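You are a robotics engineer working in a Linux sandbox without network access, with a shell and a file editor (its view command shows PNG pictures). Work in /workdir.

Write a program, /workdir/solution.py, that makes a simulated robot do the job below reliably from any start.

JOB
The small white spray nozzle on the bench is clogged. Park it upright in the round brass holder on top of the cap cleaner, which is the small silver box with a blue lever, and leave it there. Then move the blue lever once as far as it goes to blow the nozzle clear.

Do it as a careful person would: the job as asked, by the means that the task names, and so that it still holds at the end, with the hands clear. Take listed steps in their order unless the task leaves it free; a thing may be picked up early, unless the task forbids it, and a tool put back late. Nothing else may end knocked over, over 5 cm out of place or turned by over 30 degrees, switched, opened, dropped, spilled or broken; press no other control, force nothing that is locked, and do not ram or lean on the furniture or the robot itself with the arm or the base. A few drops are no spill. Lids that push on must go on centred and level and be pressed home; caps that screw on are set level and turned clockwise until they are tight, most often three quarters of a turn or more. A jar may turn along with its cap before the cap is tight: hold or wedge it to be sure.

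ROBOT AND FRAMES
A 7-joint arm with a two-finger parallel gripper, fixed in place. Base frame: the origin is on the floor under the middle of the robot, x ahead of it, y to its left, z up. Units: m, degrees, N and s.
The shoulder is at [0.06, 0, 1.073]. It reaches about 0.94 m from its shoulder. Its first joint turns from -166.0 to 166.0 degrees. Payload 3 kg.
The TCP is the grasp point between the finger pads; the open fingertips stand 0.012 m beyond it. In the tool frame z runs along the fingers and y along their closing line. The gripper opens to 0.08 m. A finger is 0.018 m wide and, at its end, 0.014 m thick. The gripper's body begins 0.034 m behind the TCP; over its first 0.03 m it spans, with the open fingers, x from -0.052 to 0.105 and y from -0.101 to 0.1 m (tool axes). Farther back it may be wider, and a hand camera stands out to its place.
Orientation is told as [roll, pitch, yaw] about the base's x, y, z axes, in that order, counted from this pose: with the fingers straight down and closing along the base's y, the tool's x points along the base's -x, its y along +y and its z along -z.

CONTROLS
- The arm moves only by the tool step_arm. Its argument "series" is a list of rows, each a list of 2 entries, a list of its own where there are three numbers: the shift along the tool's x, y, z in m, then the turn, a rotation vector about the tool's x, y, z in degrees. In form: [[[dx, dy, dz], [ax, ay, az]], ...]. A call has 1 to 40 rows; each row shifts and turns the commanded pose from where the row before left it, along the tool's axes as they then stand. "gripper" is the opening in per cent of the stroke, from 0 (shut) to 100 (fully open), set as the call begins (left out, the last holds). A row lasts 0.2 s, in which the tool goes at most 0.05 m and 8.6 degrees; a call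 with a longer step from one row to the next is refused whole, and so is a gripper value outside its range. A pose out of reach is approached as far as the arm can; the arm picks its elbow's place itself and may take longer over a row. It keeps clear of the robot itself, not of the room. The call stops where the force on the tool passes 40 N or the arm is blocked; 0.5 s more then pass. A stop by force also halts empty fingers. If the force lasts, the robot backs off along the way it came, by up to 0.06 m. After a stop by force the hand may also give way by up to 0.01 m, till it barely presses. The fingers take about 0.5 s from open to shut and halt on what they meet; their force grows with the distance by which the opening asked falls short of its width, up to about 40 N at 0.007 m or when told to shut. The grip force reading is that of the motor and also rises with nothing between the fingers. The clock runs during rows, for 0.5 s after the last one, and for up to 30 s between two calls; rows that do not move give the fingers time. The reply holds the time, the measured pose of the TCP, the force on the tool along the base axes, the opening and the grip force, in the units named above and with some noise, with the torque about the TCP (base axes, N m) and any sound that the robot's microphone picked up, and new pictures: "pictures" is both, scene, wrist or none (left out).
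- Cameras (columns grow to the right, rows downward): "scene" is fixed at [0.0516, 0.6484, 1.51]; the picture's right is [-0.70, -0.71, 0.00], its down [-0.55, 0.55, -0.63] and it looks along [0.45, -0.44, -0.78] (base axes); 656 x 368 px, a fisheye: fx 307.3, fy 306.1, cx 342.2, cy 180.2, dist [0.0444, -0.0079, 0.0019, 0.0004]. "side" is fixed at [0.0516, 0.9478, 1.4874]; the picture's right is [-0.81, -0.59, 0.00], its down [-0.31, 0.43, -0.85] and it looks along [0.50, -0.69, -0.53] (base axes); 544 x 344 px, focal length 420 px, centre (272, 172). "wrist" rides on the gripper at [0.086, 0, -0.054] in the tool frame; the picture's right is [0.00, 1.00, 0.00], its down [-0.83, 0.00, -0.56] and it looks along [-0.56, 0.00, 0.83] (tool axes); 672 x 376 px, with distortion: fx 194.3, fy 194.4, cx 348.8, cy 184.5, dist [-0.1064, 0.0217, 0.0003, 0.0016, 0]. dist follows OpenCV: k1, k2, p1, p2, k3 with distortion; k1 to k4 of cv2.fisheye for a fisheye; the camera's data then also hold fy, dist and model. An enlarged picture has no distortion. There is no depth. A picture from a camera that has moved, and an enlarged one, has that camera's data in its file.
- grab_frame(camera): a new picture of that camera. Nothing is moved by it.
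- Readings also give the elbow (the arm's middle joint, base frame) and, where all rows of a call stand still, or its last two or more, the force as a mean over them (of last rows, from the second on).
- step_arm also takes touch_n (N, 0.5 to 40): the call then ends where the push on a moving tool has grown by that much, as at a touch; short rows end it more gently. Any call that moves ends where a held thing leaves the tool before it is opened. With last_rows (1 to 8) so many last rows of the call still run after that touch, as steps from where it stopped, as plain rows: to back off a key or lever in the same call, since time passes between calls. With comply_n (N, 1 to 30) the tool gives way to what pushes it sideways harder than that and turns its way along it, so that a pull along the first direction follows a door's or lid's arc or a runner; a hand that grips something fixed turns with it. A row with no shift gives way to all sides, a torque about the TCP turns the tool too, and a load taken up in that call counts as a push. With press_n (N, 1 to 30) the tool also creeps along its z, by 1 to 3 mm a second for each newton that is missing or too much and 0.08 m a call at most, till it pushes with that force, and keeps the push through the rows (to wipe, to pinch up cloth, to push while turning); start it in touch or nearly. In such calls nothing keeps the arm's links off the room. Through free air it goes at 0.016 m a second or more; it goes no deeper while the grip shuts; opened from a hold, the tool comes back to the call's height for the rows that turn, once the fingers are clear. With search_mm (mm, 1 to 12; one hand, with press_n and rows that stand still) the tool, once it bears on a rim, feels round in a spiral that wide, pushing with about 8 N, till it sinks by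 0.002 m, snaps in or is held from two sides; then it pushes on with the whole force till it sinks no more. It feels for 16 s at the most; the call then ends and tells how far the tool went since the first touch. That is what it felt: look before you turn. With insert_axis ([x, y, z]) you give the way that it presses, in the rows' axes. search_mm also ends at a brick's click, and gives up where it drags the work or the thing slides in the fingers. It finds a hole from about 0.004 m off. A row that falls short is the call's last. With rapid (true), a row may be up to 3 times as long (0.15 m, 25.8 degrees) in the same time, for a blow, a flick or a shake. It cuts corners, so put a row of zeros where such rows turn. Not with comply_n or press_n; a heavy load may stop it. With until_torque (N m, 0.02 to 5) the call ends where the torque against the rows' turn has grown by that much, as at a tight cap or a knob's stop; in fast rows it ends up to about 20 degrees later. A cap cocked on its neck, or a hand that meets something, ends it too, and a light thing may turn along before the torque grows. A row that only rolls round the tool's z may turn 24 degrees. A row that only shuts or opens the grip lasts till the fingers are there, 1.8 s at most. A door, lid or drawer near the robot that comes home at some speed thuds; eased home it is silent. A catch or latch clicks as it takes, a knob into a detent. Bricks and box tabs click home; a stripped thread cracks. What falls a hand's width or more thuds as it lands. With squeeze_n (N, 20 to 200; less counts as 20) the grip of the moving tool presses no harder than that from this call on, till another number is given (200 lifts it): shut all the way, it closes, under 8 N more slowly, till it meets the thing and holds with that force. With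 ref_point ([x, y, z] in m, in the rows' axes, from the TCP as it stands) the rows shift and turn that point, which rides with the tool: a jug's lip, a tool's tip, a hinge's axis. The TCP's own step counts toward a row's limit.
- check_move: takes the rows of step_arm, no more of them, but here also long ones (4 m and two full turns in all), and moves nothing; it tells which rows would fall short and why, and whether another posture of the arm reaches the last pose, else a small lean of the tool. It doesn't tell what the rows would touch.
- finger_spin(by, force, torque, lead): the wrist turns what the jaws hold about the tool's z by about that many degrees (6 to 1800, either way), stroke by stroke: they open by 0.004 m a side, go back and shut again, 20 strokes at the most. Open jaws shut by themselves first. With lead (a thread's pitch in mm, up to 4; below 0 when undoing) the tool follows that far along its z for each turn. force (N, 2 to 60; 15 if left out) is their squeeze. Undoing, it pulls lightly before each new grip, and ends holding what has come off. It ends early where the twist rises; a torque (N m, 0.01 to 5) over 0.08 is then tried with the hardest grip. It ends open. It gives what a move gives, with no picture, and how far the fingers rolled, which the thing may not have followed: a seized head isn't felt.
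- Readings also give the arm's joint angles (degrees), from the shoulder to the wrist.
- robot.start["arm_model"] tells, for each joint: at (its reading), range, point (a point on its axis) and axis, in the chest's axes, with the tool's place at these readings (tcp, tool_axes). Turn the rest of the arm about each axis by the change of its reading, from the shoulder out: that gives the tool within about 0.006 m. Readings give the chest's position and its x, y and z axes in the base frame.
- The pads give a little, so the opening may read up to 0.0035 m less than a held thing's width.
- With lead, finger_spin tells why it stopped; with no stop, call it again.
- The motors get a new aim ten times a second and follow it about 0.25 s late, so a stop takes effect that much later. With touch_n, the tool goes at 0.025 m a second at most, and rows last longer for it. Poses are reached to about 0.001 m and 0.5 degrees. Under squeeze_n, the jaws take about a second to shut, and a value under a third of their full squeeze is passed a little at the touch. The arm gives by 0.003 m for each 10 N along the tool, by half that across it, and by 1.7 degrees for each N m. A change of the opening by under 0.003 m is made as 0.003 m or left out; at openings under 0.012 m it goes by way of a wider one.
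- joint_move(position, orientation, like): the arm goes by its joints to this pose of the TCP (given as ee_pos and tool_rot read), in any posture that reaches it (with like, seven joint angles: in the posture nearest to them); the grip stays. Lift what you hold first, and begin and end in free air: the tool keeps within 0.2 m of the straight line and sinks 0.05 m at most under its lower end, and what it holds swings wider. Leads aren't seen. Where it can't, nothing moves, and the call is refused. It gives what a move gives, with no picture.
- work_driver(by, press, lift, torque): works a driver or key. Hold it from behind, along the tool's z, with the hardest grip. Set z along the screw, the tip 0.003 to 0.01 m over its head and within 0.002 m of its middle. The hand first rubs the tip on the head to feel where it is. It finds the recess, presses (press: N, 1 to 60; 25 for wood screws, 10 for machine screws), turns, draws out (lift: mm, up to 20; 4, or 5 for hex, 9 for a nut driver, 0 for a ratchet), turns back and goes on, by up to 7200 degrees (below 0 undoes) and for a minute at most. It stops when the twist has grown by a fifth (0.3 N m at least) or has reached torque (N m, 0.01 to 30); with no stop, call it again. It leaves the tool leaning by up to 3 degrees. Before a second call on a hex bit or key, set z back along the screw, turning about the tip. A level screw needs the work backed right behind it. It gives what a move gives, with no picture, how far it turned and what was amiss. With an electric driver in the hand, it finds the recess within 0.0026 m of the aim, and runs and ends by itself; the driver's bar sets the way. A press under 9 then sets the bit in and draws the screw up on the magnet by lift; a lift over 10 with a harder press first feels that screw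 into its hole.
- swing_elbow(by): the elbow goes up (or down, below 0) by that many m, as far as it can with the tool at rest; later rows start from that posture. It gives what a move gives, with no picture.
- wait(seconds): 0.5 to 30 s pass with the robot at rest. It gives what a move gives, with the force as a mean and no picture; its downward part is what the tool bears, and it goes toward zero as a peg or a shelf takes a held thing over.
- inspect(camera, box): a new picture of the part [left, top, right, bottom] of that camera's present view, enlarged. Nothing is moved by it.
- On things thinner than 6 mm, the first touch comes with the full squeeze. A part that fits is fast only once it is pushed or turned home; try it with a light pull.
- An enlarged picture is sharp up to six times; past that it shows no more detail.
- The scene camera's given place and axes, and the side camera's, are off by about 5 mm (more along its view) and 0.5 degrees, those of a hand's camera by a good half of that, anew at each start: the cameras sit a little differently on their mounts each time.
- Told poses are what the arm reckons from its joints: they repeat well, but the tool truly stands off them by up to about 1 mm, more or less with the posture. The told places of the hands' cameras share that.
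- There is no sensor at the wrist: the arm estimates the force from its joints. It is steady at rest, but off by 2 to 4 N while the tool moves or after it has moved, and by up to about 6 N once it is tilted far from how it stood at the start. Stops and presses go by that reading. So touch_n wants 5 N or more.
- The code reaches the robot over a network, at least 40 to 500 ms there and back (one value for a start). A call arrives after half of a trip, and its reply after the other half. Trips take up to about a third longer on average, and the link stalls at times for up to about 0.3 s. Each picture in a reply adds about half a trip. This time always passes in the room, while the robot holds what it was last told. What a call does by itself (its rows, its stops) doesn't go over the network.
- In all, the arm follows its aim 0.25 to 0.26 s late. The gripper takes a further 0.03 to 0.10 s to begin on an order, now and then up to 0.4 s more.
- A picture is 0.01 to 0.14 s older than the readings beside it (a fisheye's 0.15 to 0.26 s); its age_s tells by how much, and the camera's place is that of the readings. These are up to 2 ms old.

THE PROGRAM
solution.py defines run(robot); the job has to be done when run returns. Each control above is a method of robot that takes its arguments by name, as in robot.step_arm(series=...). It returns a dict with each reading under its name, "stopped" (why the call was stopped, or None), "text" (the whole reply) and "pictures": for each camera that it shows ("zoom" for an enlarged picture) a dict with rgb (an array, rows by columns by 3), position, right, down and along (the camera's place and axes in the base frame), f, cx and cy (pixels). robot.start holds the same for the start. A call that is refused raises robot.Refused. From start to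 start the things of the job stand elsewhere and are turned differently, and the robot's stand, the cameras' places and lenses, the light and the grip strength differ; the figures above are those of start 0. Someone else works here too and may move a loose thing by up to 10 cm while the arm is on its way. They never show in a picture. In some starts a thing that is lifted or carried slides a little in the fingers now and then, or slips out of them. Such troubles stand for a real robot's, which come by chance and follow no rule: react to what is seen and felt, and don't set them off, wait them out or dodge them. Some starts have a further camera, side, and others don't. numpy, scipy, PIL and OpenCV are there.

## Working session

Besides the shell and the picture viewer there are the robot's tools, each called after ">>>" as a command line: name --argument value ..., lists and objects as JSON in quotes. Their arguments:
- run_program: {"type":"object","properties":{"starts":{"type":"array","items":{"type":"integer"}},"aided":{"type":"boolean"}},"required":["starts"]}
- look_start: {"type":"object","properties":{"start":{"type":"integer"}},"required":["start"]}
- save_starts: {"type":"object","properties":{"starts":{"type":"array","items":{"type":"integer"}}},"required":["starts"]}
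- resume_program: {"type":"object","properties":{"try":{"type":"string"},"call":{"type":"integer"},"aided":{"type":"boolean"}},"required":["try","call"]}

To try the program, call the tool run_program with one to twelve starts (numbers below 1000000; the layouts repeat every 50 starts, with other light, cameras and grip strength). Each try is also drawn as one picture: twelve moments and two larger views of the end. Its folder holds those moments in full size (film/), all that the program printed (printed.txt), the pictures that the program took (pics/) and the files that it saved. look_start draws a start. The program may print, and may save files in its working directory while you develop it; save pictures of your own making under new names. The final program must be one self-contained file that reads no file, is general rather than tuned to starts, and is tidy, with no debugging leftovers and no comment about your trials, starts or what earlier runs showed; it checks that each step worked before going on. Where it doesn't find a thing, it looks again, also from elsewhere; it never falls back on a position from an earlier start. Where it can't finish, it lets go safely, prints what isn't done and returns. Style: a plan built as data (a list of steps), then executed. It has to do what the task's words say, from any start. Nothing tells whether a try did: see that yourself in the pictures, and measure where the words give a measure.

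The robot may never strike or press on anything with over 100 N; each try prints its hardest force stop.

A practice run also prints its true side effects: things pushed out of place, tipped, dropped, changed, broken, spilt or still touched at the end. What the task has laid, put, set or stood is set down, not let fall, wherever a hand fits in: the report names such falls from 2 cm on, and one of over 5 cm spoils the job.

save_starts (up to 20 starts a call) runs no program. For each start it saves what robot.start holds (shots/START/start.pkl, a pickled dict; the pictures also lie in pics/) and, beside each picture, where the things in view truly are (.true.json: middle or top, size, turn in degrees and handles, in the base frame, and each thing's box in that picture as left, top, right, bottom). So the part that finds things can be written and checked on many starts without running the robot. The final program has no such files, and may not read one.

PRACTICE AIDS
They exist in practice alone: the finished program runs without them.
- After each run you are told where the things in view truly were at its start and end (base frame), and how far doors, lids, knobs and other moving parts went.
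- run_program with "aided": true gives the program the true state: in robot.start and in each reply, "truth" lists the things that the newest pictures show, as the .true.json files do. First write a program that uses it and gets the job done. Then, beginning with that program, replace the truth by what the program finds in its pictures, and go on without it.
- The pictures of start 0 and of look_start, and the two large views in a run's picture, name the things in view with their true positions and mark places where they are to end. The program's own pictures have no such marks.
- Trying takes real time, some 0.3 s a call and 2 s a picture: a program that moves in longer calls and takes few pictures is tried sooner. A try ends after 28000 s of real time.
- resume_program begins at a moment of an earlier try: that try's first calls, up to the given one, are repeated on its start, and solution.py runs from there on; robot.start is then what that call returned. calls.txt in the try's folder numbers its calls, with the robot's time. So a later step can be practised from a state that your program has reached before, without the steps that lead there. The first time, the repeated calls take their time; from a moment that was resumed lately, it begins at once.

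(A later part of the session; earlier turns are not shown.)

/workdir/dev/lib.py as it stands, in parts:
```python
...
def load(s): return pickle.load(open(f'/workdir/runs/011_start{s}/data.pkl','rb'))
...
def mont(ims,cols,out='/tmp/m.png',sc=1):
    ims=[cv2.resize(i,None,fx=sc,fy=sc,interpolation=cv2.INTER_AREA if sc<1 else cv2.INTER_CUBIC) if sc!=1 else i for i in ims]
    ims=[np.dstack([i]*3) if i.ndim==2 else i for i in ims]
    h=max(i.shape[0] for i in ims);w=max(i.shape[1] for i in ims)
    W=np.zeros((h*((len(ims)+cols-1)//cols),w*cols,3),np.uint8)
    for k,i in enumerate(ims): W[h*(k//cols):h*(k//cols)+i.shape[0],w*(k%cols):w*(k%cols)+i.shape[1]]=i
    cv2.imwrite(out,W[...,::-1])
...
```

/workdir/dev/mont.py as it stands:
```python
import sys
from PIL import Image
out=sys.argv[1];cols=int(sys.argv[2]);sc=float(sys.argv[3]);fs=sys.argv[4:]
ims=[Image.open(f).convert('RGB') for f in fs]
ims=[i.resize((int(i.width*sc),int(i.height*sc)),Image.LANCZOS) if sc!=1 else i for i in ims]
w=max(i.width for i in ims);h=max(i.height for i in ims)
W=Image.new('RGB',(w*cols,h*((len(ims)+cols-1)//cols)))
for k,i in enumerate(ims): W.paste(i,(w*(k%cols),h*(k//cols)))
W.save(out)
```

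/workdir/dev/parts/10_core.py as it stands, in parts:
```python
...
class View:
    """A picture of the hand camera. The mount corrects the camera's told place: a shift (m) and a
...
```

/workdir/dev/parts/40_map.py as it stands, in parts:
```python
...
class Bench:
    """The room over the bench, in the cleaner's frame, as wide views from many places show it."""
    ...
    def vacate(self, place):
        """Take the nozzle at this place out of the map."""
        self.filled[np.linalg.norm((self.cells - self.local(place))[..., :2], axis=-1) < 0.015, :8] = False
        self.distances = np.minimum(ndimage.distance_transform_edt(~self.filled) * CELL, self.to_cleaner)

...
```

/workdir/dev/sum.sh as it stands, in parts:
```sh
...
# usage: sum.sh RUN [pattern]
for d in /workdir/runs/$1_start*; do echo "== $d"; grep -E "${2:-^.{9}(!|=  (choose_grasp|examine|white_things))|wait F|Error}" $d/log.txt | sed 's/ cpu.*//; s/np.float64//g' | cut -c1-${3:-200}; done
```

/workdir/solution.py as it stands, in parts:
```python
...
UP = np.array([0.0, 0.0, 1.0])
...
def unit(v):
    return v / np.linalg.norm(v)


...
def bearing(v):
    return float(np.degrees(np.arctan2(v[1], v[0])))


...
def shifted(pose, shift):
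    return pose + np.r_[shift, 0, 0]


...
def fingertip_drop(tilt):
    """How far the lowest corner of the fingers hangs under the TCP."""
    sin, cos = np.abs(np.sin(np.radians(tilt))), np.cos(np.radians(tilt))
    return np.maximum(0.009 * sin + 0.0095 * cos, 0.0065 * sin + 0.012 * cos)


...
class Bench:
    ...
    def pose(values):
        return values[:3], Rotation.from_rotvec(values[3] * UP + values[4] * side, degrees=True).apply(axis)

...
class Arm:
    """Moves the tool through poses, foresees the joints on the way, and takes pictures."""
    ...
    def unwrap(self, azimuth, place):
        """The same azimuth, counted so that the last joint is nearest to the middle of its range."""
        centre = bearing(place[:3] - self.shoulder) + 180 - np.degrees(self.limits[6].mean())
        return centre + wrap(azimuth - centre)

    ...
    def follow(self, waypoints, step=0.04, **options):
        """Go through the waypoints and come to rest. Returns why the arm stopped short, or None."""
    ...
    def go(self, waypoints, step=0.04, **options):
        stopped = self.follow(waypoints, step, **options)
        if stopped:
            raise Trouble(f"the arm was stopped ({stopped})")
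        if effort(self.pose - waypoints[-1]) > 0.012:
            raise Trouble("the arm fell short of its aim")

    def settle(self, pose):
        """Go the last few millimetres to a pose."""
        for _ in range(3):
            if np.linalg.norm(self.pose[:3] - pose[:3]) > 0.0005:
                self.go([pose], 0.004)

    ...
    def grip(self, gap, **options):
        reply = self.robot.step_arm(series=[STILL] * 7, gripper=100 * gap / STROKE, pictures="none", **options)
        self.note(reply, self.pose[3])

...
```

```bash
cd /workdir; f(){ grep -E "$2" runs/013_start$1/log.txt | sed 's/ cpu.*//; s/np.float64//g; s/: the force on the tool changed.*//; s/the arm was stopped.*/STOP/' | cut -c1-${3:-170}; }; echo 1; f 1 "choose_grasp \(|^.{9}!  (take|examine|way)|match1|fit1|stopped in" | grep -v "^.\{9\}! .*STOP" | head -60; echo 16; f 16 "choose_grasp \(|^.{9}!  (way|take)|match1|fit1|wait|examine \(" | head -30;  echo 28; f 28 "choose_grasp \(|match1|fit1|examine \(|white_things \[" | head -8
```

```text
1
[  64.1] =  choose_grasp (([85.0, 42.8, 19.0], 340, -25), 1, 1.8)
[  72.1]    call 42 17 {'touch_n': 9} [0.3895, 0.5046, 0.9131] [0.3, -24.9, 115.3] F [0.8, -1.6, 0.4] gap 0.0258 [41.5, 18.7, 13.0, 122.5, 35.0, 32.2, -90.8] stopped in r
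[  87.5] =  choose_grasp (([84.9, 43.1, 18.9], 195, 25), 0, 1.2)
[  95.4]    call 50 11 {'touch_n': 9} [0.3887, 0.5053, 0.9323] [0.2, 21.1, -28.7] F [3.3, -2.1, 0.3] gap 0.0258 [20.2, 24.6, 34.4, 112.7, 9.5, 50.0, 74.9] stopped in row 
[ 106.2] =  choose_grasp (([87.5, 41.5, 19.1], 335, -25), 1, 3.0)
[ 106.2] !  way there is no free way
[ 106.2] !  take there is no free way
[ 114.0] =  choose_grasp (([84.8, 42.7, 18.8], 195, 25), 0, 1.2)
[ 124.7]    match1 0.21
[ 124.7]    fit1 [0. 0. 1.] 0.17
[ 124.7] !  take the nozzle is no longer where it was
[ 126.2]    call 63 24 {'touch_n': 9} [0.3875, 0.506, 0.9125] [0.2, 24.5, -30.3] F [2.2, -3.1, -2.6] gap 0.0258 [18.4, 27.5, 35.7, 113.2, 11.6, 47.9, 73.6] stopped in row
[ 139.8] =  choose_grasp (([84.9, 42.8, 19.0], 195, 25), 0, 1.3)
[ 151.2]    match1 0.26
[ 151.2]    fit1 [0. 0. 1.] 0.27
[ 151.2] !  take the nozzle is no longer where it was
[ 152.7]    call 73 13 {'touch_n': 9} [0.3871, 0.506, 0.912] [-0.4, 25.1, -30.8] F [1.6, -1.7, -1.3] gap 0.0256 [11.4, 30.6, 43.2, 113.0, 6.0, 47.9, 77.8] stopped in row 
[ 166.0] =  choose_grasp (([85.0, 42.9, 19.2], 195, 25), 0, 1.3)
[ 178.8]    call 81 20 {'touch_n': 9} [0.391, 0.5095, 0.9386] [0.3, 22.3, -24.0] F [1.0, -0.6, 0.9] gap 0.0258 [6.7, 31.9, 49.9, 109.8, -2.5, 53.4, 78.6] stopped in row 1
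[ 189.5] =  choose_grasp (([81.7, 42.1, 17.8], 190, 10), 1, 0.2)
[ 201.7]    match1 0.25
[ 201.7]    fit1 [0. 0. 1.] 0.22
[ 201.7] !  take the nozzle is no longer where it was
[ 215.9] =  choose_grasp (([81.8, 42.1, 18.2], 190, 10), 1, 0.3)
[ 228.5]    match1 0.26
[ 228.5]    fit1 [0. 0. 1.] 0.24
[ 228.5] !  take the nozzle is no longer where it was
[ 241.8] =  choose_grasp (([81.7, 42.2, 18.3], 190, 10), 1, 0.3)
[ 255.9]    call 104 23 {'touch_n': 9} [0.3849, 0.509, 0.9108] [0.1, 10.0, -34.9] F [1.0, -2.0, 0.1] gap 0.0258 [6.1, 33.1, 52.4, 114.7, -22.1, 46.0, 104.3] stopped in ro
[ 270.7] =  choose_grasp (([87.6, 42.8, 18.9], 5, -25), 1, -1.9)
[ 276.6]    call 112 13 {'touch_n': 9} [0.3921, 0.5157, 0.9423] [0.1, -24.3, 138.8] F [0.6, -2.3, 0.6] gap 0.0258 [-15.7, 65.2, 80.8, 110.9, -48.0, 58.7, -57.5] stopped i
16
[  69.9] =  examine ([-63.5, -52.3, 11.0], None)
[  82.5] =  examine ([-65.0, 92.0, 11.0], None)
[  89.9] =  examine ([-173.5, -34.0, 11.0], None)
[  98.3] =  examine ([463.9, 74.8, 11.0], None)
[ 112.0] =  examine ([-176.4, 110.6, 11.0], None)
[ 120.8] =  examine ([64.3, -52.3, 11.0], None)
[ 132.6] =  examine ([-258.0, -218.4, 11.0], ([-256.6, -218.7, 7.9], [-0.0, -0.0, 1.0]))
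[ 132.6] =  choose_grasp (([-256.6, -218.7, 19.3], 81, 45), 0, 16.8)
[ 138.8]    match1 0.12
[ 138.8]    fit1 [-0. -0.  1.] 0.0
[ 138.8] !  take the nozzle is no longer where it was
[ 147.5] =  examine ([-256.6, -218.7, 7.9], None)
[ 153.8] !  way there is no free way
[ 164.8] =  examine ([-256.6, -218.7, 7.9], None)
[ 170.8] !  way there is no free way
[ 181.6] =  examine ([-256.6, -218.7, 7.9], None)
[ 190.3] !  way there is no free way
[ 201.4] =  examine ([-256.6, -218.7, 7.9], None)
[ 224.0] =  examine ([-165.8, -217.6, 11.0], ([-165.7, -217.2, 7.8], [0.0, -0.0, 1.0]))
[ 224.0] =  choose_grasp (([-165.7, -217.2, 19.6], 76, 40), 0, 26.6)
[ 232.1]    match1 0.75
[ 232.1]    fit1 [ 0. -0.  1.] 0.9
[ 242.8]    match1 0.72
[ 242.8]    fit1 [-0.01 -0.01  1.  ] 0.91
[ 251.3]    match1 0.7
[ 251.3]    fit1 [-0. -0.  1.] 0.93
[ 267.8] =  examine ([-0.2, -0.0, 72.6], ([-0.8, -0.7, 72.7], [0.0, 0.0, 1.0]))
[ 289.1]    wait F [1.9, 3.2, 4.6] {}
[ 302.2] =  examine ([-0.2, -0.0, 72.6], ([-0.5, -0.6, 72.3], [0.0, 0.0, 1.0]))
[ 302.2] !  way there is no free way
28
[  61.6] =  white_things [([-8, 120, 11], 0.45), ([-63, -56, 11], 0.36), ([-174, -36, 11], 0.23), ([141, -99, 11], 0.23), ([-63, 93, 11], 0.23), ([66, -53, 11], 0.21)]
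[  80.8] =  examine ([-8.5, 119.8, 11.0], ([-10.1, 117.7, 6.6], [-0.0, -0.0, 1.0]))
[  80.8] =  choose_grasp (([-8.2, 120.0, 18.0], 51, -10), 1, -0.6)
[  92.2]    match1 0.27
[  92.2]    fit1 [-0. -0.  1.] 0.29
[ 101.7] =  examine ([-10.1, 117.7, 6.6], None)
[ 115.2] =  white_things [([12, 174, 11], 0.45), ([-63, 94, 11], 0.27), ([534, 52, 11], 0.19), ([197, 248, 11], 0.18), ([201, 75, 11], 0.17), ([63, 94, 11], 0.17)]
[ 127.2] =  examine ([12.0, 173.8, 11.0], ([11.6, 172.9, 6.8], [-0.0, -0.0, 1.0]))
```

```bash
cd /workdir; f(){ grep -E "$2" runs/013_start$1/log.txt | sed 's/ cpu.*//; s/np.float64//g; s/: the force on the tool changed.*//; s/the arm was stopped.*/STOP/; s/gap 0.*\] stopped/stopped/; s/   call//' | cut -c1-${3:-150}; }; echo 18; f 18 "choose_grasp \(|stopped in|wait" | grep -v "^.\{9\}! " | head -30; echo 29; f 29 "choose_grasp \(|stopped in|wait"| grep -v "^.\{9\}! "; echo 7; f 7 "choose_grasp \(|stopped in|wait"| grep -v "^.\{9\}! "; tail -n 12 runs/013_start16/log.txt | cut -c1-200 | head -3; grep call runs/013_start16/log.txt | tail -1
```

```text
18
[  66.6] =  choose_grasp (([-215.0, -83.9, 18.9], 51, 10), 1, -1.7)
[  79.2]  47 9 {'touch_n': 7} [0.1925, 0.6678, 0.9037] [-0.7, 9.7, -174.7] F [-0.4, -1.2, 1.9] stopped in row 7
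[  97.0] =  choose_grasp (([-214.9, -83.8, 18.1], 56, 0), 1, -1.9)
[ 108.3]  57 9 {'touch_n': 7} [0.1933, 0.6674, 0.9031] [-0.5, 0.0, -170.0] F [-2.3, 0.4, 1.7] stopped in row 7
[ 125.7] =  choose_grasp (([-213.6, -86.6, 18.7], 301, 10), 1, -3.9)
[ 140.9]  70 8 {'touch_n': 7} [0.1927, 0.6654, 0.9022] [0.1, 9.8, 74.6] F [-0.7, 1.8, 0.3] stopped in row 7
[ 157.0] =  choose_grasp (([-216.4, -86.7, 18.9], 241, 10), 1, -4.2)
[ 172.8]  83 9 {'touch_n': 7} [0.1889, 0.6668, 0.9068] [-0.1, 10.1, 14.8] F [-1.3, 0.6, 1.4] stopped in row 5: the force on the tool passed its limit 
[ 191.3] =  choose_grasp (([-216.2, -86.6, 19.1], 61, -10), 1, -3.3)
[ 204.4]  96 9 {'touch_n': 7} [0.1901, 0.6671, 0.9066] [0.1, -9.8, -164.8] F [0.8, 1.6, 0.1] stopped in row 5: the force on the tool passed its limit 
[ 222.5] =  choose_grasp (([-214.8, -84.0, 18.8], 51, 10), 1, -1.5)
[ 236.6]  109 9 {'touch_n': 7} [0.1932, 0.6686, 0.9029] [-1.4, 9.4, -174.9] F [-0.4, 0.5, 1.2] stopped in row 8
[ 257.4] =  choose_grasp (([-213.4, -86.5, 18.7], 301, 10), 1, -3.9)
[ 271.1]  121 9 {'touch_n': 7} [0.1919, 0.6657, 0.9021] [0.0, 9.2, 75.1] F [-0.8, 0.4, -0.1] stopped in row 9
[ 286.1] =  choose_grasp (([-216.4, -86.6, 17.9], 241, 0), 1, -5.0)
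[ 302.2]  134 8 {'touch_n': 7} [0.1901, 0.667, 0.9035] [0.4, -0.2, 14.8] F [-1.0, 0.1, 0.2] stopped in row 6
[ 320.4] =  choose_grasp (([-211.8, -84.2, 19.0], 176, 45), 0, -8.6)
[ 335.3]  147 8 {'touch_n': 7} [0.1953, 0.6649, 0.907] [0.4, 45.3, -50.0] F [-0.8, -0.5, -2.2] stopped in row 5
[ 442.8] =  choose_grasp (([-213.4, -81.8, 20.1], 51, 10), 1, -0.5)
[ 454.1]  211 9 {'touch_n': 7} [0.1973, 0.6683, 0.9062] [0.1, 10.2, -175.0] F [0.5, -0.1, 2.0] stopped in row 6
[ 473.9] =  choose_grasp (([-216.3, -81.2, 18.3], 296, 0), 1, -5.1)
[ 506.8]  229 16 {'touch_n': 6} [0.2341, 0.532, 0.898] [-0.3, 0.2, 0.2] F [0.0, 0.7, 0.4] stopped in row 14
[ 518.1] =  choose_grasp (([-91.6, -151.8, 19.6], 256, 35), 0, 29.1)
[ 541.2]  246 13 {'touch_n': 6} [0.4032, 0.5732, 0.965] [0.0, 35.3, -179.4] F [1.3, -0.6, 3.1] stopped in row 12
[ 572.7]  259 23 {'touch_n': 12} [0.4073, 0.4985, 0.995] [-0.1, -0.1, 44.5] F [2.8, 0.8, 5.3] stopped in row 14
[ 576.4]    wait F [1.3, -0.8, 9.2] {}
29
[  65.2] =  choose_grasp (([-290.4, -78.5, 17.7], 106, 0), 1, 4.3)
[  71.9]  42 16 {'touch_n': 9} [0.1114, 0.6908, 0.9179] [0.2, 0.6, -120.1] F [-0.7, -1.6, 1.4] stopped in row 14
[  87.6] =  choose_grasp (([-290.3, -78.3, 18.0], 106, 0), 1, 4.3)
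[  94.0]  50 15 {'touch_n': 9} [0.1097, 0.6914, 0.9175] [0.4, 0.1, -120.5] F [-0.7, -1.3, 2.6] stopped in row 14
[ 108.7] =  choose_grasp (([-290.3, -78.6, 18.6], 236, 10), 1, -1.7)
[ 126.1]  62 9 {'touch_n': 7} [0.1083, 0.6924, 0.9021] [0.6, 9.1, 10.0] F [-0.8, 0.4, 0.3] stopped in row 9
[ 147.7] =  choose_grasp (([-290.2, -78.5, 17.9], 291, 0), 1, -1.7)
[ 158.2]  72 30 {'touch_n': 9} [0.1059, 0.6914, 0.9174] [0.1, 0.2, 65.5] F [-1.9, -0.8, 2.4] stopped in row 29
[ 179.2] =  choose_grasp (([-290.3, -78.6, 18.1], 106, 0), 1, 4.5)
[ 192.8]  82 26 {'touch_n': 9} [0.1101, 0.6913, 0.9176] [0.3, -0.1, -120.5] F [-0.7, -1.2, 2.2] stopped in row 24
[ 214.2] =  choose_grasp (([-290.5, -78.4, 19.0], 236, 10), 1, -1.5)
[ 244.9]  103 16 {'touch_n': 6} [0.1973, 0.499, 0.9019] [-0.1, 10.3, 0.0] F [-1.3, -0.7, 1.4] stopped in row 13
[ 258.7] =  choose_grasp (([-90.5, -149.6, 19.5], 261, 35), 0, 27.6)
[ 284.1]  125 13 {'touch_n': 6} [0.3666, 0.5379, 0.965] [0.0, 35.3, 179.9] F [-3.2, 0.0, -1.3] stopped in row 10
[ 314.2]  138 22 {'touch_n': 12} [0.3701, 0.464, 0.9953] [0.1, -0.2, 44.1] F [0.0, 0.6, 3.5] stopped in row 14
[ 317.9]    wait F [-0.7, -0.3, 6.3] {}
7
[  84.1] =  choose_grasp (([-346.5, -153.2, 20.9], 300, 18), 1, 0.5)
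[ 119.4]  55 16 {'touch_n': 6} [0.1979, 0.4949, 0.8995] [0.0, 18.2, 19.7] F [0.3, -0.7, -0.2] stopped in row 12
[ 131.9] =  choose_grasp (([-91.5, -151.8, 19.5], 255, 35), 0, 28.9)
[ 160.0]  75 14 {'touch_n': 6} [0.3683, 0.5365, 0.9644] [-0.2, 34.7, -178.9] F [-1.6, 0.7, 4.3] stopped in row 12
[ 190.6]  86 22 {'touch_n': 12} [0.3721, 0.4622, 0.9939] [0.1, -0.3, 45.0] F [2.4, 2.8, 3.0] stopped in row 13
[ 194.6]    wait F [3.7, 1.6, 5.4] {}
[ 302.2] > let_go
[ 302.2] > clear_hand
[ 302.2] !  way there is no free way
[ 302.2]    call 138 14 {} [0.3447, 0.4734, 1.0259] [0.1, -15.1, -15.1] F [0.9, 0.1, -1.0] gap 0.0 [-7.2, 7.0, 71.3, 123.4, -26.7, 54.3, 94.6] 
```

```bash
cd /workdir/dev; cat >> lib.py <<'E'
def run_data(name):
    d=pickle.load(open(glob.glob(f'/workdir/runs/{name}/data.pkl')[0],'rb'))
    for r in d['rec']:
        r['pic']['rgb']=cv2.imdecode(r['pic']['rgb'],1); r['view']=View(r['pic'],r['mount'])
    return d
def bench_of(d):
    B=Bench(d['cleaner']);B.filled=np.unpackbits(d['filled'])[:np.prod(B.SHAPE)].reshape(B.SHAPE).astype(bool);B.front=-.243;B.vacate(B.origin);return B
def label(im,t): im=np.ascontiguousarray(im);cv2.putText(im,str(t),(4,24),0,.8,(255,0,255),2);return im
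E
python3 - <<'E'
from lib import *
ims=[]
for s,k in((1,3),(18,3),(29,2),(7,1)):
    d=run_data(f'013_start{s}');R=[(i,r) for i,r in enumerate(d['rec']) if r['tag']=='check_place']
    ims+=[label(r['view'].rgb,f'{s}:{i}') for i,r in R[::max(1,len(R)//k)][:k]]
mont(ims,3,sc=.7)
E
```

```text
(no output)
```

View /tmp/m.png

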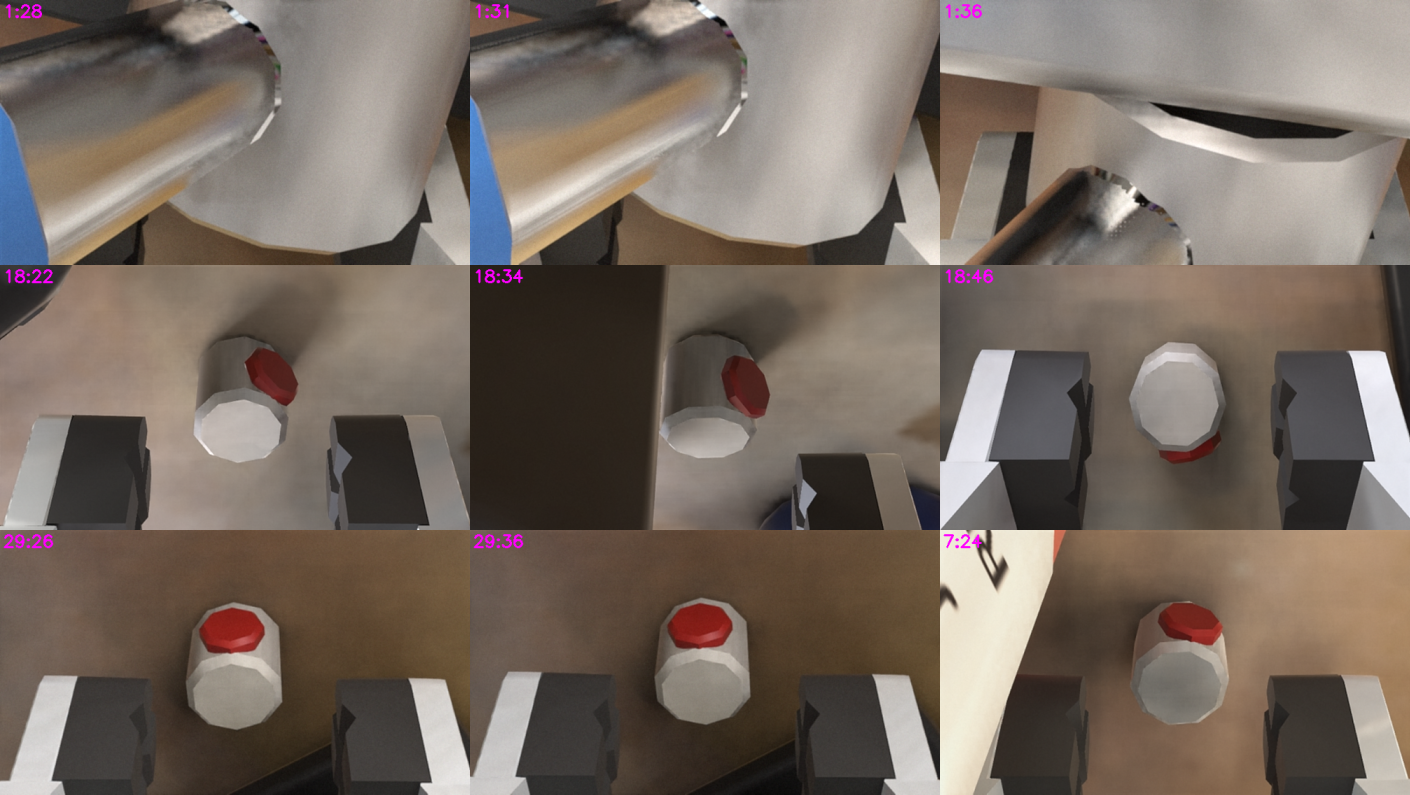

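```bash
cd /workdir/dev; cat parts/[0-6]*.py > ../solution.py; cat >> ../solution.py <<'E'

def run(robot):
    T={t['name']:t for t in (robot.start['truth'] if isinstance(robot.start['truth'],list) else robot.start['truth']['things'])}
    sp=np.array(T['cap cleaner spigot']['top']);U=unit(np.array(T['cap cleaner air lever']['axis']));yaw=bearing(U);V=np.cross(UP,U);O=np.r_[sp[:2],.88]
    arm=Arm(robot);arm.grip(0.0);L=open('log.txt','w')
    def P(u,v,z,az,t=0):
        p=O+u*U+v*V+z*UP;return np.r_[p,arm.unwrap(yaw+az,p),t]
    def probe(u,v,az,z0,z1,t=0):
        arm.go([P(u,v,z0,az,t)],.02);arm.settle(P(u,v,z0,az,t))
        st=arm.follow([P(u,v,z1,az,t)],.003,touch_n=7);q=arm.pose.copy()
        arm.go([P(u,v,z0,az,t)],.02)
        return bool(st),(q[:3]-O)@V,q[2]-.88
    arm.go([P(0,-.1,.3,270)])
    for az,sg in((270,1),(90,-1)):
        arm.go([P(0,-.05,.3,az),P(0,.08,.22,az)])
        for u,xs in((0,(.018,.024,.03,.036,.043,.05,.057,.064,.072,.08,.088,.096,.103,.108,.113) if sg>0 else (.018,.024,.03,.036,.042,.048,.053,.058,.064)),(-.072,(.016,.021,.025,.029,.033,.037))):
            for x in xs:
                st,v,z=probe(u,.06+x,az,.122,.076 if x<.022 and u==0 else .04)
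                print(f'u{u} x={sg*(v-.06)*1e3:.1f}..{sg*(v-.053)*1e3:.1f} z={(z-.146)*1e3:.1f} {st}',file=L,flush=True)
            arm.go([shifted(arm.pose,.08*UP)])
    arm.go([P(0,-.05,.3,90),P(.05,-.15,.25,200),P(.0,-.17,.08,270)])
    for t in(0,-25,-30,-35,-40,20,35,45,50,55,60):
        st,v,z=probe(-.03,-.16,270 if t<0 else 260,.045,.004,t);print(f'tilt {t} z={z*1e3:.1f} {st} drop {fingertip_drop(t)*1e3:.1f}',file=L,flush=True)
E
```

```text
(no output)
```

>>> run_program --starts '[21]' --aided true

```text
start 21: the program crashed; ended at 13 s after 6 calls; force stops 1, the hardest at 40 N; side effects: none; picture: runs/014_start21/film.png
truly, at the start (base frame, m): clogged nozzle middle [0.508, 0.083, 0.887], turned 105.0 degrees; cap cleaner spigot top [0.59, 0.07, 0.944], turned -180.0 degrees; cap cleaner air lever middle [0.597, 0.014, 0.977], turned to -0.0 degrees (shut 0.0, open 35.0); ink bottle cap middle [0.43, 0.29, 1.021], turned -90.0 degrees; ink bottle cap middle [0.43, 0.37, 1.021], turned -90.0 degrees; black tint pump middle [0.705, 0.525, 1.224], slid to -0.0 (shut 0.0, open 0.013); ink mixer cup middle [0.63, 0.31, 0.975], slid to -0.0 (shut 0.0, open 0.005); ink bottle middle [0.43, 0.29, 0.947], turned -90.0 degrees; ink bottle middle [0.43, 0.37, 0.947], turned -90.0 degrees; ink mixer switch middle [0.541, 0.34, 0.906], turned to -0.0 degrees (shut 0.0, open 50.0); stirring stick middle [0.475, 0.57, 0.988], turned -90.0 degrees
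truly, at the end (base frame, m): clogged nozzle middle [0.508, 0.083, 0.887], turned 105.0 degrees; cap cleaner spigot top [0.59, 0.07, 0.944], turned -180.0 degrees; cap cleaner air lever middle [0.597, 0.014, 0.977], turned to -0.0 degrees (shut 0.0, open 35.0); ink mixer cup middle [0.63, 0.31, 0.975], slid to -0.0 (shut 0.0, open 0.005); ink mixer cord middle [0.86, 0.291, 0.895]; ink mixer switch middle [0.541, 0.34, 0.906], turned to -0.0 degrees (shut 0.0, open 50.0); right aerosol bench drawer middle [0.569, -0.1, 0.747], slid to 0.0 (shut 0.0, open 0.36); ink bottle cap middle [0.43, 0.29, 1.021], turned -90.0 degrees; ink bottle middle [0.43, 0.29, 0.947], turned -90.0 degrees; clogged caps dish middle [0.45, -0.188, 0.888], turned -90.0 degrees; ink mixer plug middle [0.997, 0.28, 0.985], turned -90.0 degrees; ink bottle cap middle [0.43, 0.37, 1.021], turned -90.0 degrees; ink bottle middle [0.43, 0.37, 0.947], turned -90.0 degrees
truly, parts that move: cap cleaner air lever turns from 0 (shut) to 35 (open) degrees: -0 at the start, -0 to -0 on the way, -0 at the end; black tint pump slides from 0 (shut) to 13 (open) mm: -0 at the start, -0 to -0 on the way, -0 at the end; ink mixer cup slides from 0 (shut) to 5 (open) mm: -0 at the start, -0 to -0 on the way, -0 at the end; ink mixer switch turns from 0 (shut) to 50 (open) degrees: -0 at the start, -0 to -0 on the way, -0 at the end; right aerosol bench drawer slides from 0 (shut) to 360 (open) mm: 0 at the start, 0 to 0 on the way, 0 at the end
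Traceback (most recent call last):
  File "solution.py", line 888, in run
    st,v,z=probe(u,.06+x,az,.122,.076 if x<.022 and u==0 else .04)
           ~~~~~^^^^^^^^^^^^^^^^^^^^^^^^^^^^^^^^^^^^^^^^^^^^^^^^^^
  File "solution.py", line 881, in probe
    arm.go([P(u,v,z0,az,t)],.02)
    ~~~~~~^^^^^^^^^^^^^^^^^^^^^^
  File "solution.py", line 752, in go
    raise Trouble(f"the arm was stopped ({stopped})")
<run_path>.Trouble: the arm was stopped (stopped in row 2: the force on the tool passed its limit at 40 N (the readings are from after the stop); the commanded pose is now the measured one)
```

```bash
cd /workdir; paste - - < runs/014_start21/log.txt
```

```text
(no output)
```

```bash
cd /workdir; cat runs/014_start21/calls.txt | cut -c1-300; ls runs/014_start21/film
```

```text
1 2.5 s step_arm
2 4.8 s step_arm
3 7.2 s step_arm
4 9.3 s step_arm
5 11.8 s step_arm
6 12.9 s step_arm
00_0s.png
01_0s.png
02_7s.png
03_7s.png
04_7s.png
05_7s.png
06_13s.png
07_13s.png
08_13s.png
09_13s.png
10_13s.png
11_13s.png
```

View /workdir/runs/014_start21/film.png

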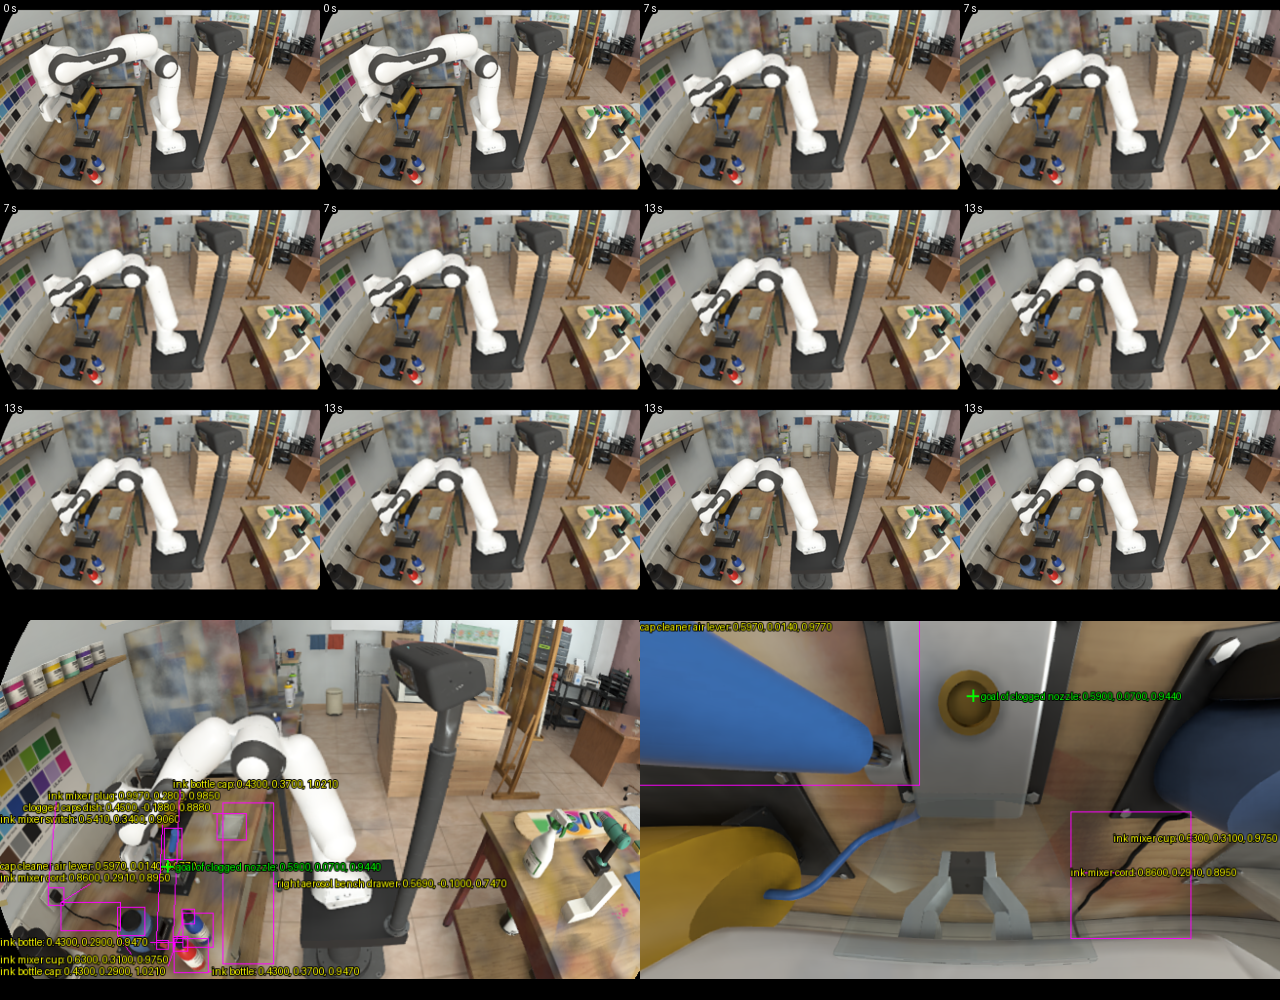

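```bash
cd /workdir/dev; cat parts/[0-6]*.py > ../solution.py; cat >> ../solution.py <<'E'

def run(robot):
    T={t['name']:t for t in (robot.start['truth'] if isinstance(robot.start['truth'],list) else robot.start['truth']['things'])}
    sp=np.array(T['cap cleaner spigot']['top']);U=unit(np.array(T['cap cleaner air lever']['axis']));yaw=bearing(U);V=np.cross(UP,U);O=np.r_[sp[:2],.88]
    arm=Arm(robot);arm.grip(0.0);L=open('log.txt','w')
    def P(u,v,z,az,t=0):
        p=O+u*U+v*V+z*UP;return np.r_[p,arm.unwrap(yaw+az,p),t]
    def pr(a,b):
        arm.follow([a],.02);arm.follow([a],.02)
        st=arm.follow([b],.003,touch_n=7);q=arm.pose.copy()
        arm.follow([a],.02)
        return bool(st),(q[:3]-O)@U*1e3,(q[:3]-O)@V*1e3,(q[2]-.88)*1e3
    def out(*a): print(*[f'{x:.1f}' if isinstance(x,float) else x for x in a],file=L,flush=True)
    arm.go([P(0,-.1,.3,270)]);arm.go([P(0,.057,.22,270)])
    _,_,_,zt=pr(P(0,.057,.18,270),P(0,.057,.13,270));out('top tcp z',zt)
    arm.go([P(0,.1,.19,270)]);_,_,vb,_=pr(P(0,.09,zt/1e3-.008,270),P(0,.05,zt/1e3-.008,270));out('back tcp v',vb)
    arm.go([P(0,.1,.19,270),P(0,.02,.19,270)]);_,_,vf,_=pr(P(0,.025,zt/1e3-.008,270),P(0,.06,zt/1e3-.008,270));out('front tcp v',vf)
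    arm.go([P(0,.02,.2,270),P(-.09,.057,.2,270)]);out('left',*pr(P(-.08,.057,zt/1e3-.008,270),P(-.03,.057,zt/1e3-.008,270)))
    back,front,top=vb-9,vf+9,zt-12
    for az,sg in((270,1),(90,-1)):
        arm.go([shifted(arm.pose,.1*UP),P(0,-.05,.3,az),P(0,.08,.22,az)])
        for u,xs in((0,(.012,.018,.024,.03,.036,.043,.05,.057,.064,.072,.08,.088,.096,.103,.108,.113) if sg>0 else (.012,.018,.024,.03,.036,.042,.048,.053,.058,.064)),(-.072,(.012,.016,.021,.025,.029,.033,.037))):
            for x in xs:
                st,_,v,z=pr(P(u,back/1e3+x,top/1e3-.005,az),P(u,back/1e3+x,.076 if x<.025 and u==0 else .04,az))
                out('u',u*1e3,'x',sg*(v-back),sg*(v-front),'z',z-top,st)
            arm.go([shifted(arm.pose,.06*UP)])
    arm.go([P(0,-.05,.3,90),P(.05,-.15,.25,200),P(.0,-.17,.08,270)])
    for t in(0,-25,-30,-35,-40,20,35,45,50,55,60):
        st,_,v,z=pr(P(-.03,-.16,.05,270,t),P(-.03,-.16,.004,270,t));out('tilt',t,z,st,float(fingertip_drop(t)*1e3))
E
```

```text
(no output)
```

>>> run_program --starts '[21]' --aided true

```text
start 21: the program ran to its end; ended at 568 s after 234 calls; force stops 1, the hardest at 40 N; side effects: none; picture: runs/015_start21/film.png
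truly, at the start (base frame, m): clogged nozzle middle [0.508, 0.083, 0.887], turned 105.0 degrees; cap cleaner spigot top [0.59, 0.07, 0.944], turned -180.0 degrees; cap cleaner air lever middle [0.597, 0.014, 0.977], turned to -0.0 degrees (shut 0.0, open 35.0); ink bottle cap middle [0.43, 0.29, 1.021], turned -90.0 degrees; ink bottle cap middle [0.43, 0.37, 1.021], turned -90.0 degrees; black tint pump middle [0.705, 0.525, 1.224], slid to -0.0 (shut 0.0, open 0.013); ink mixer cup middle [0.63, 0.31, 0.975], slid to -0.0 (shut 0.0, open 0.005); ink bottle middle [0.43, 0.29, 0.947], turned -90.0 degrees; ink bottle middle [0.43, 0.37, 0.947], turned -90.0 degrees; ink mixer switch middle [0.541, 0.34, 0.906], turned to -0.0 degrees (shut 0.0, open 50.0); stirring stick middle [0.475, 0.57, 0.988], turned -90.0 degrees
truly, at the end (base frame, m): clogged nozzle middle [0.508, 0.083, 0.887], turned 105.0 degrees; cap cleaner spigot top [0.59, 0.07, 0.944], turned -180.0 degrees; cap cleaner air lever middle [0.597, 0.014, 0.977], turned to -0.0 degrees (shut 0.0, open 35.0); ink bottle middle [0.43, 0.29, 0.947], turned -90.0 degrees; ink bottle cap middle [0.43, 0.29, 1.021], turned -90.0 degrees; ink mixer switch middle [0.541, 0.34, 0.906], turned to -0.0 degrees (shut 0.0, open 50.0); ink bottle middle [0.43, 0.37, 0.947], turned -90.0 degrees; ink bottle cap middle [0.43, 0.37, 1.021], turned -90.0 degrees; clogged caps dish middle [0.45, -0.188, 0.888], turned -90.0 degrees; ink mixer cup middle [0.63, 0.31, 0.975], slid to -0.0 (shut 0.0, open 0.005); right aerosol bench drawer middle [0.569, -0.1, 0.747], slid to 0.0 (shut 0.0, open 0.36)
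truly, parts that move: cap cleaner air lever turns from 0 (shut) to 35 (open) degrees: -0 at the start, -0 to -0 on the way, -0 at the end; black tint pump slides from 0 (shut) to 13 (open) mm: -0 at the start, -0 to -0 on the way, -0 at the end; ink mixer cup slides from 0 (shut) to 5 (open) mm: -0 at the start, -0 to -0 on the way, -0 at the end; ink mixer switch turns from 0 (shut) to 50 (open) degrees: -0 at the start, -0 to -0 on the way, -0 at the end; right aerosol bench drawer slides from 0 (shut) to 360 (open) mm: 0 at the start, 0 to 0 on the way, 0 at the end
```

```bash
cd /workdir; paste - - < runs/015_start21/log.txt
```

```text
top tcp z 162.3	back tcp v 68.7
front tcp v 45.9	left True -53.2 56.8 154.1
u 0.0 x 12.4 17.2 z -34.6 True	u 0.0 x 19.2 24.0 z -49.1 True
u 0.0 x 24.7 29.5 z -74.3 False	u 0.0 x 30.3 35.1 z -86.2 True
u 0.0 x 36.2 41.0 z -84.1 True	u 0.0 x 43.0 47.8 z -81.5 True
u 0.0 x 50.4 55.2 z -78.4 True	u 0.0 x 56.5 61.3 z -76.1 True
u 0.0 x 63.7 68.5 z -73.4 True	u 0.0 x 71.9 76.7 z -62.3 True
u 0.0 x 79.7 84.5 z -56.9 True	u 0.0 x 88.3 93.1 z -51.2 True
u 0.0 x 96.5 101.3 z -50.0 True	u 0.0 x 103.0 107.8 z -59.9 True
u 0.0 x 108.9 113.7 z -67.8 True	u 0.0 x 113.0 117.8 z -109.3 False
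u -72.0 x 12.8 17.6 z -34.3 True	u -72.0 x 16.6 21.4 z -36.4 True
u -72.0 x 21.9 26.7 z -72.0 True	u -72.0 x 25.2 30.0 z -84.2 True
u -72.0 x 30.0 34.8 z -102.9 True	u -72.0 x 32.6 37.4 z -107.1 True
u -72.0 x 36.6 41.4 z -109.3 False	u 0.0 x -12.6 -17.4 z -34.1 True
u 0.0 x -18.9 -23.7 z -43.8 True	u 0.0 x -24.1 -28.9 z -74.4 False
u 0.0 x -30.2 -35.0 z -45.0 True	u 0.0 x -36.3 -41.1 z -45.2 True
u 0.0 x -42.4 -47.2 z -45.5 True	u 0.0 x -48.8 -53.6 z -45.2 True
u 0.0 x -53.4 -58.2 z -109.4 False	u 0.0 x -58.0 -62.8 z -109.3 False
u 0.0 x -64.2 -69.0 z -109.4 False	u -72.0 x -12.2 -17.0 z -34.7 True
u -72.0 x -16.6 -21.4 z -36.0 True	u -72.0 x -21.9 -26.7 z -103.2 True
u -72.0 x -25.1 -29.9 z -106.6 True	u -72.0 x -29.5 -34.3 z -108.5 False
u -72.0 x -33.5 -38.3 z -108.5 False	u -72.0 x -37.3 -42.1 z -108.5 False
tilt 0 12.2 True 12.0	tilt -25 14.8 True 13.6
tilt -30 15.0 True 13.6	tilt -35 15.2 True 13.6
tilt -40 43.1 False 13.4	tilt 20 38.9 False 13.5
tilt 35 39.9 False 13.6	tilt 45 40.9 False 13.1
tilt 50 41.0 False 13.0	tilt 55 42.2 False 12.8
tilt 60 42.4 False 12.5	
```

```bash
cd /workdir; tail -n 48 runs/015_start21/calls.txt | awk '{printf "%s:%s ", $1,$2}'; ls runs/015_start21/film; python3 dev/mont.py /tmp/m.png 2 1 $(ls runs/015_start21/film/* | tail -2)
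```

```text
187:484.2 188:485.8 189:494.5 190:497.3 191:499.1 192:500.4 193:504.3 194:505.9 195:507.8 196:509.2 197:512.8 198:514.9 199:516.2 200:517.6 201:521.1 202:522.7 203:524.0 204:525.4 205:529.1 206:530.6 207:533.2 208:534.5 209:536.1 210:537.5 211:541.8 212:542.7 213:547.1 214:548.1 215:549.0 216:550.0 217:551.0 218:551.9 219:552.9 220:553.9 221:554.8 222:555.8 223:556.8 224:557.7 225:558.7 226:559.6 227:560.6 228:561.6 229:562.5 230:563.5 231:564.4 232:565.5 233:566.5 234:567.5 00_0s.png
01_24s.png
02_47s.png
03_70s.png
04_116s.png
05_157s.png
06_194s.png
07_248s.png
08_314s.png
09_370s.png
10_468s.png
11_568s.png
```

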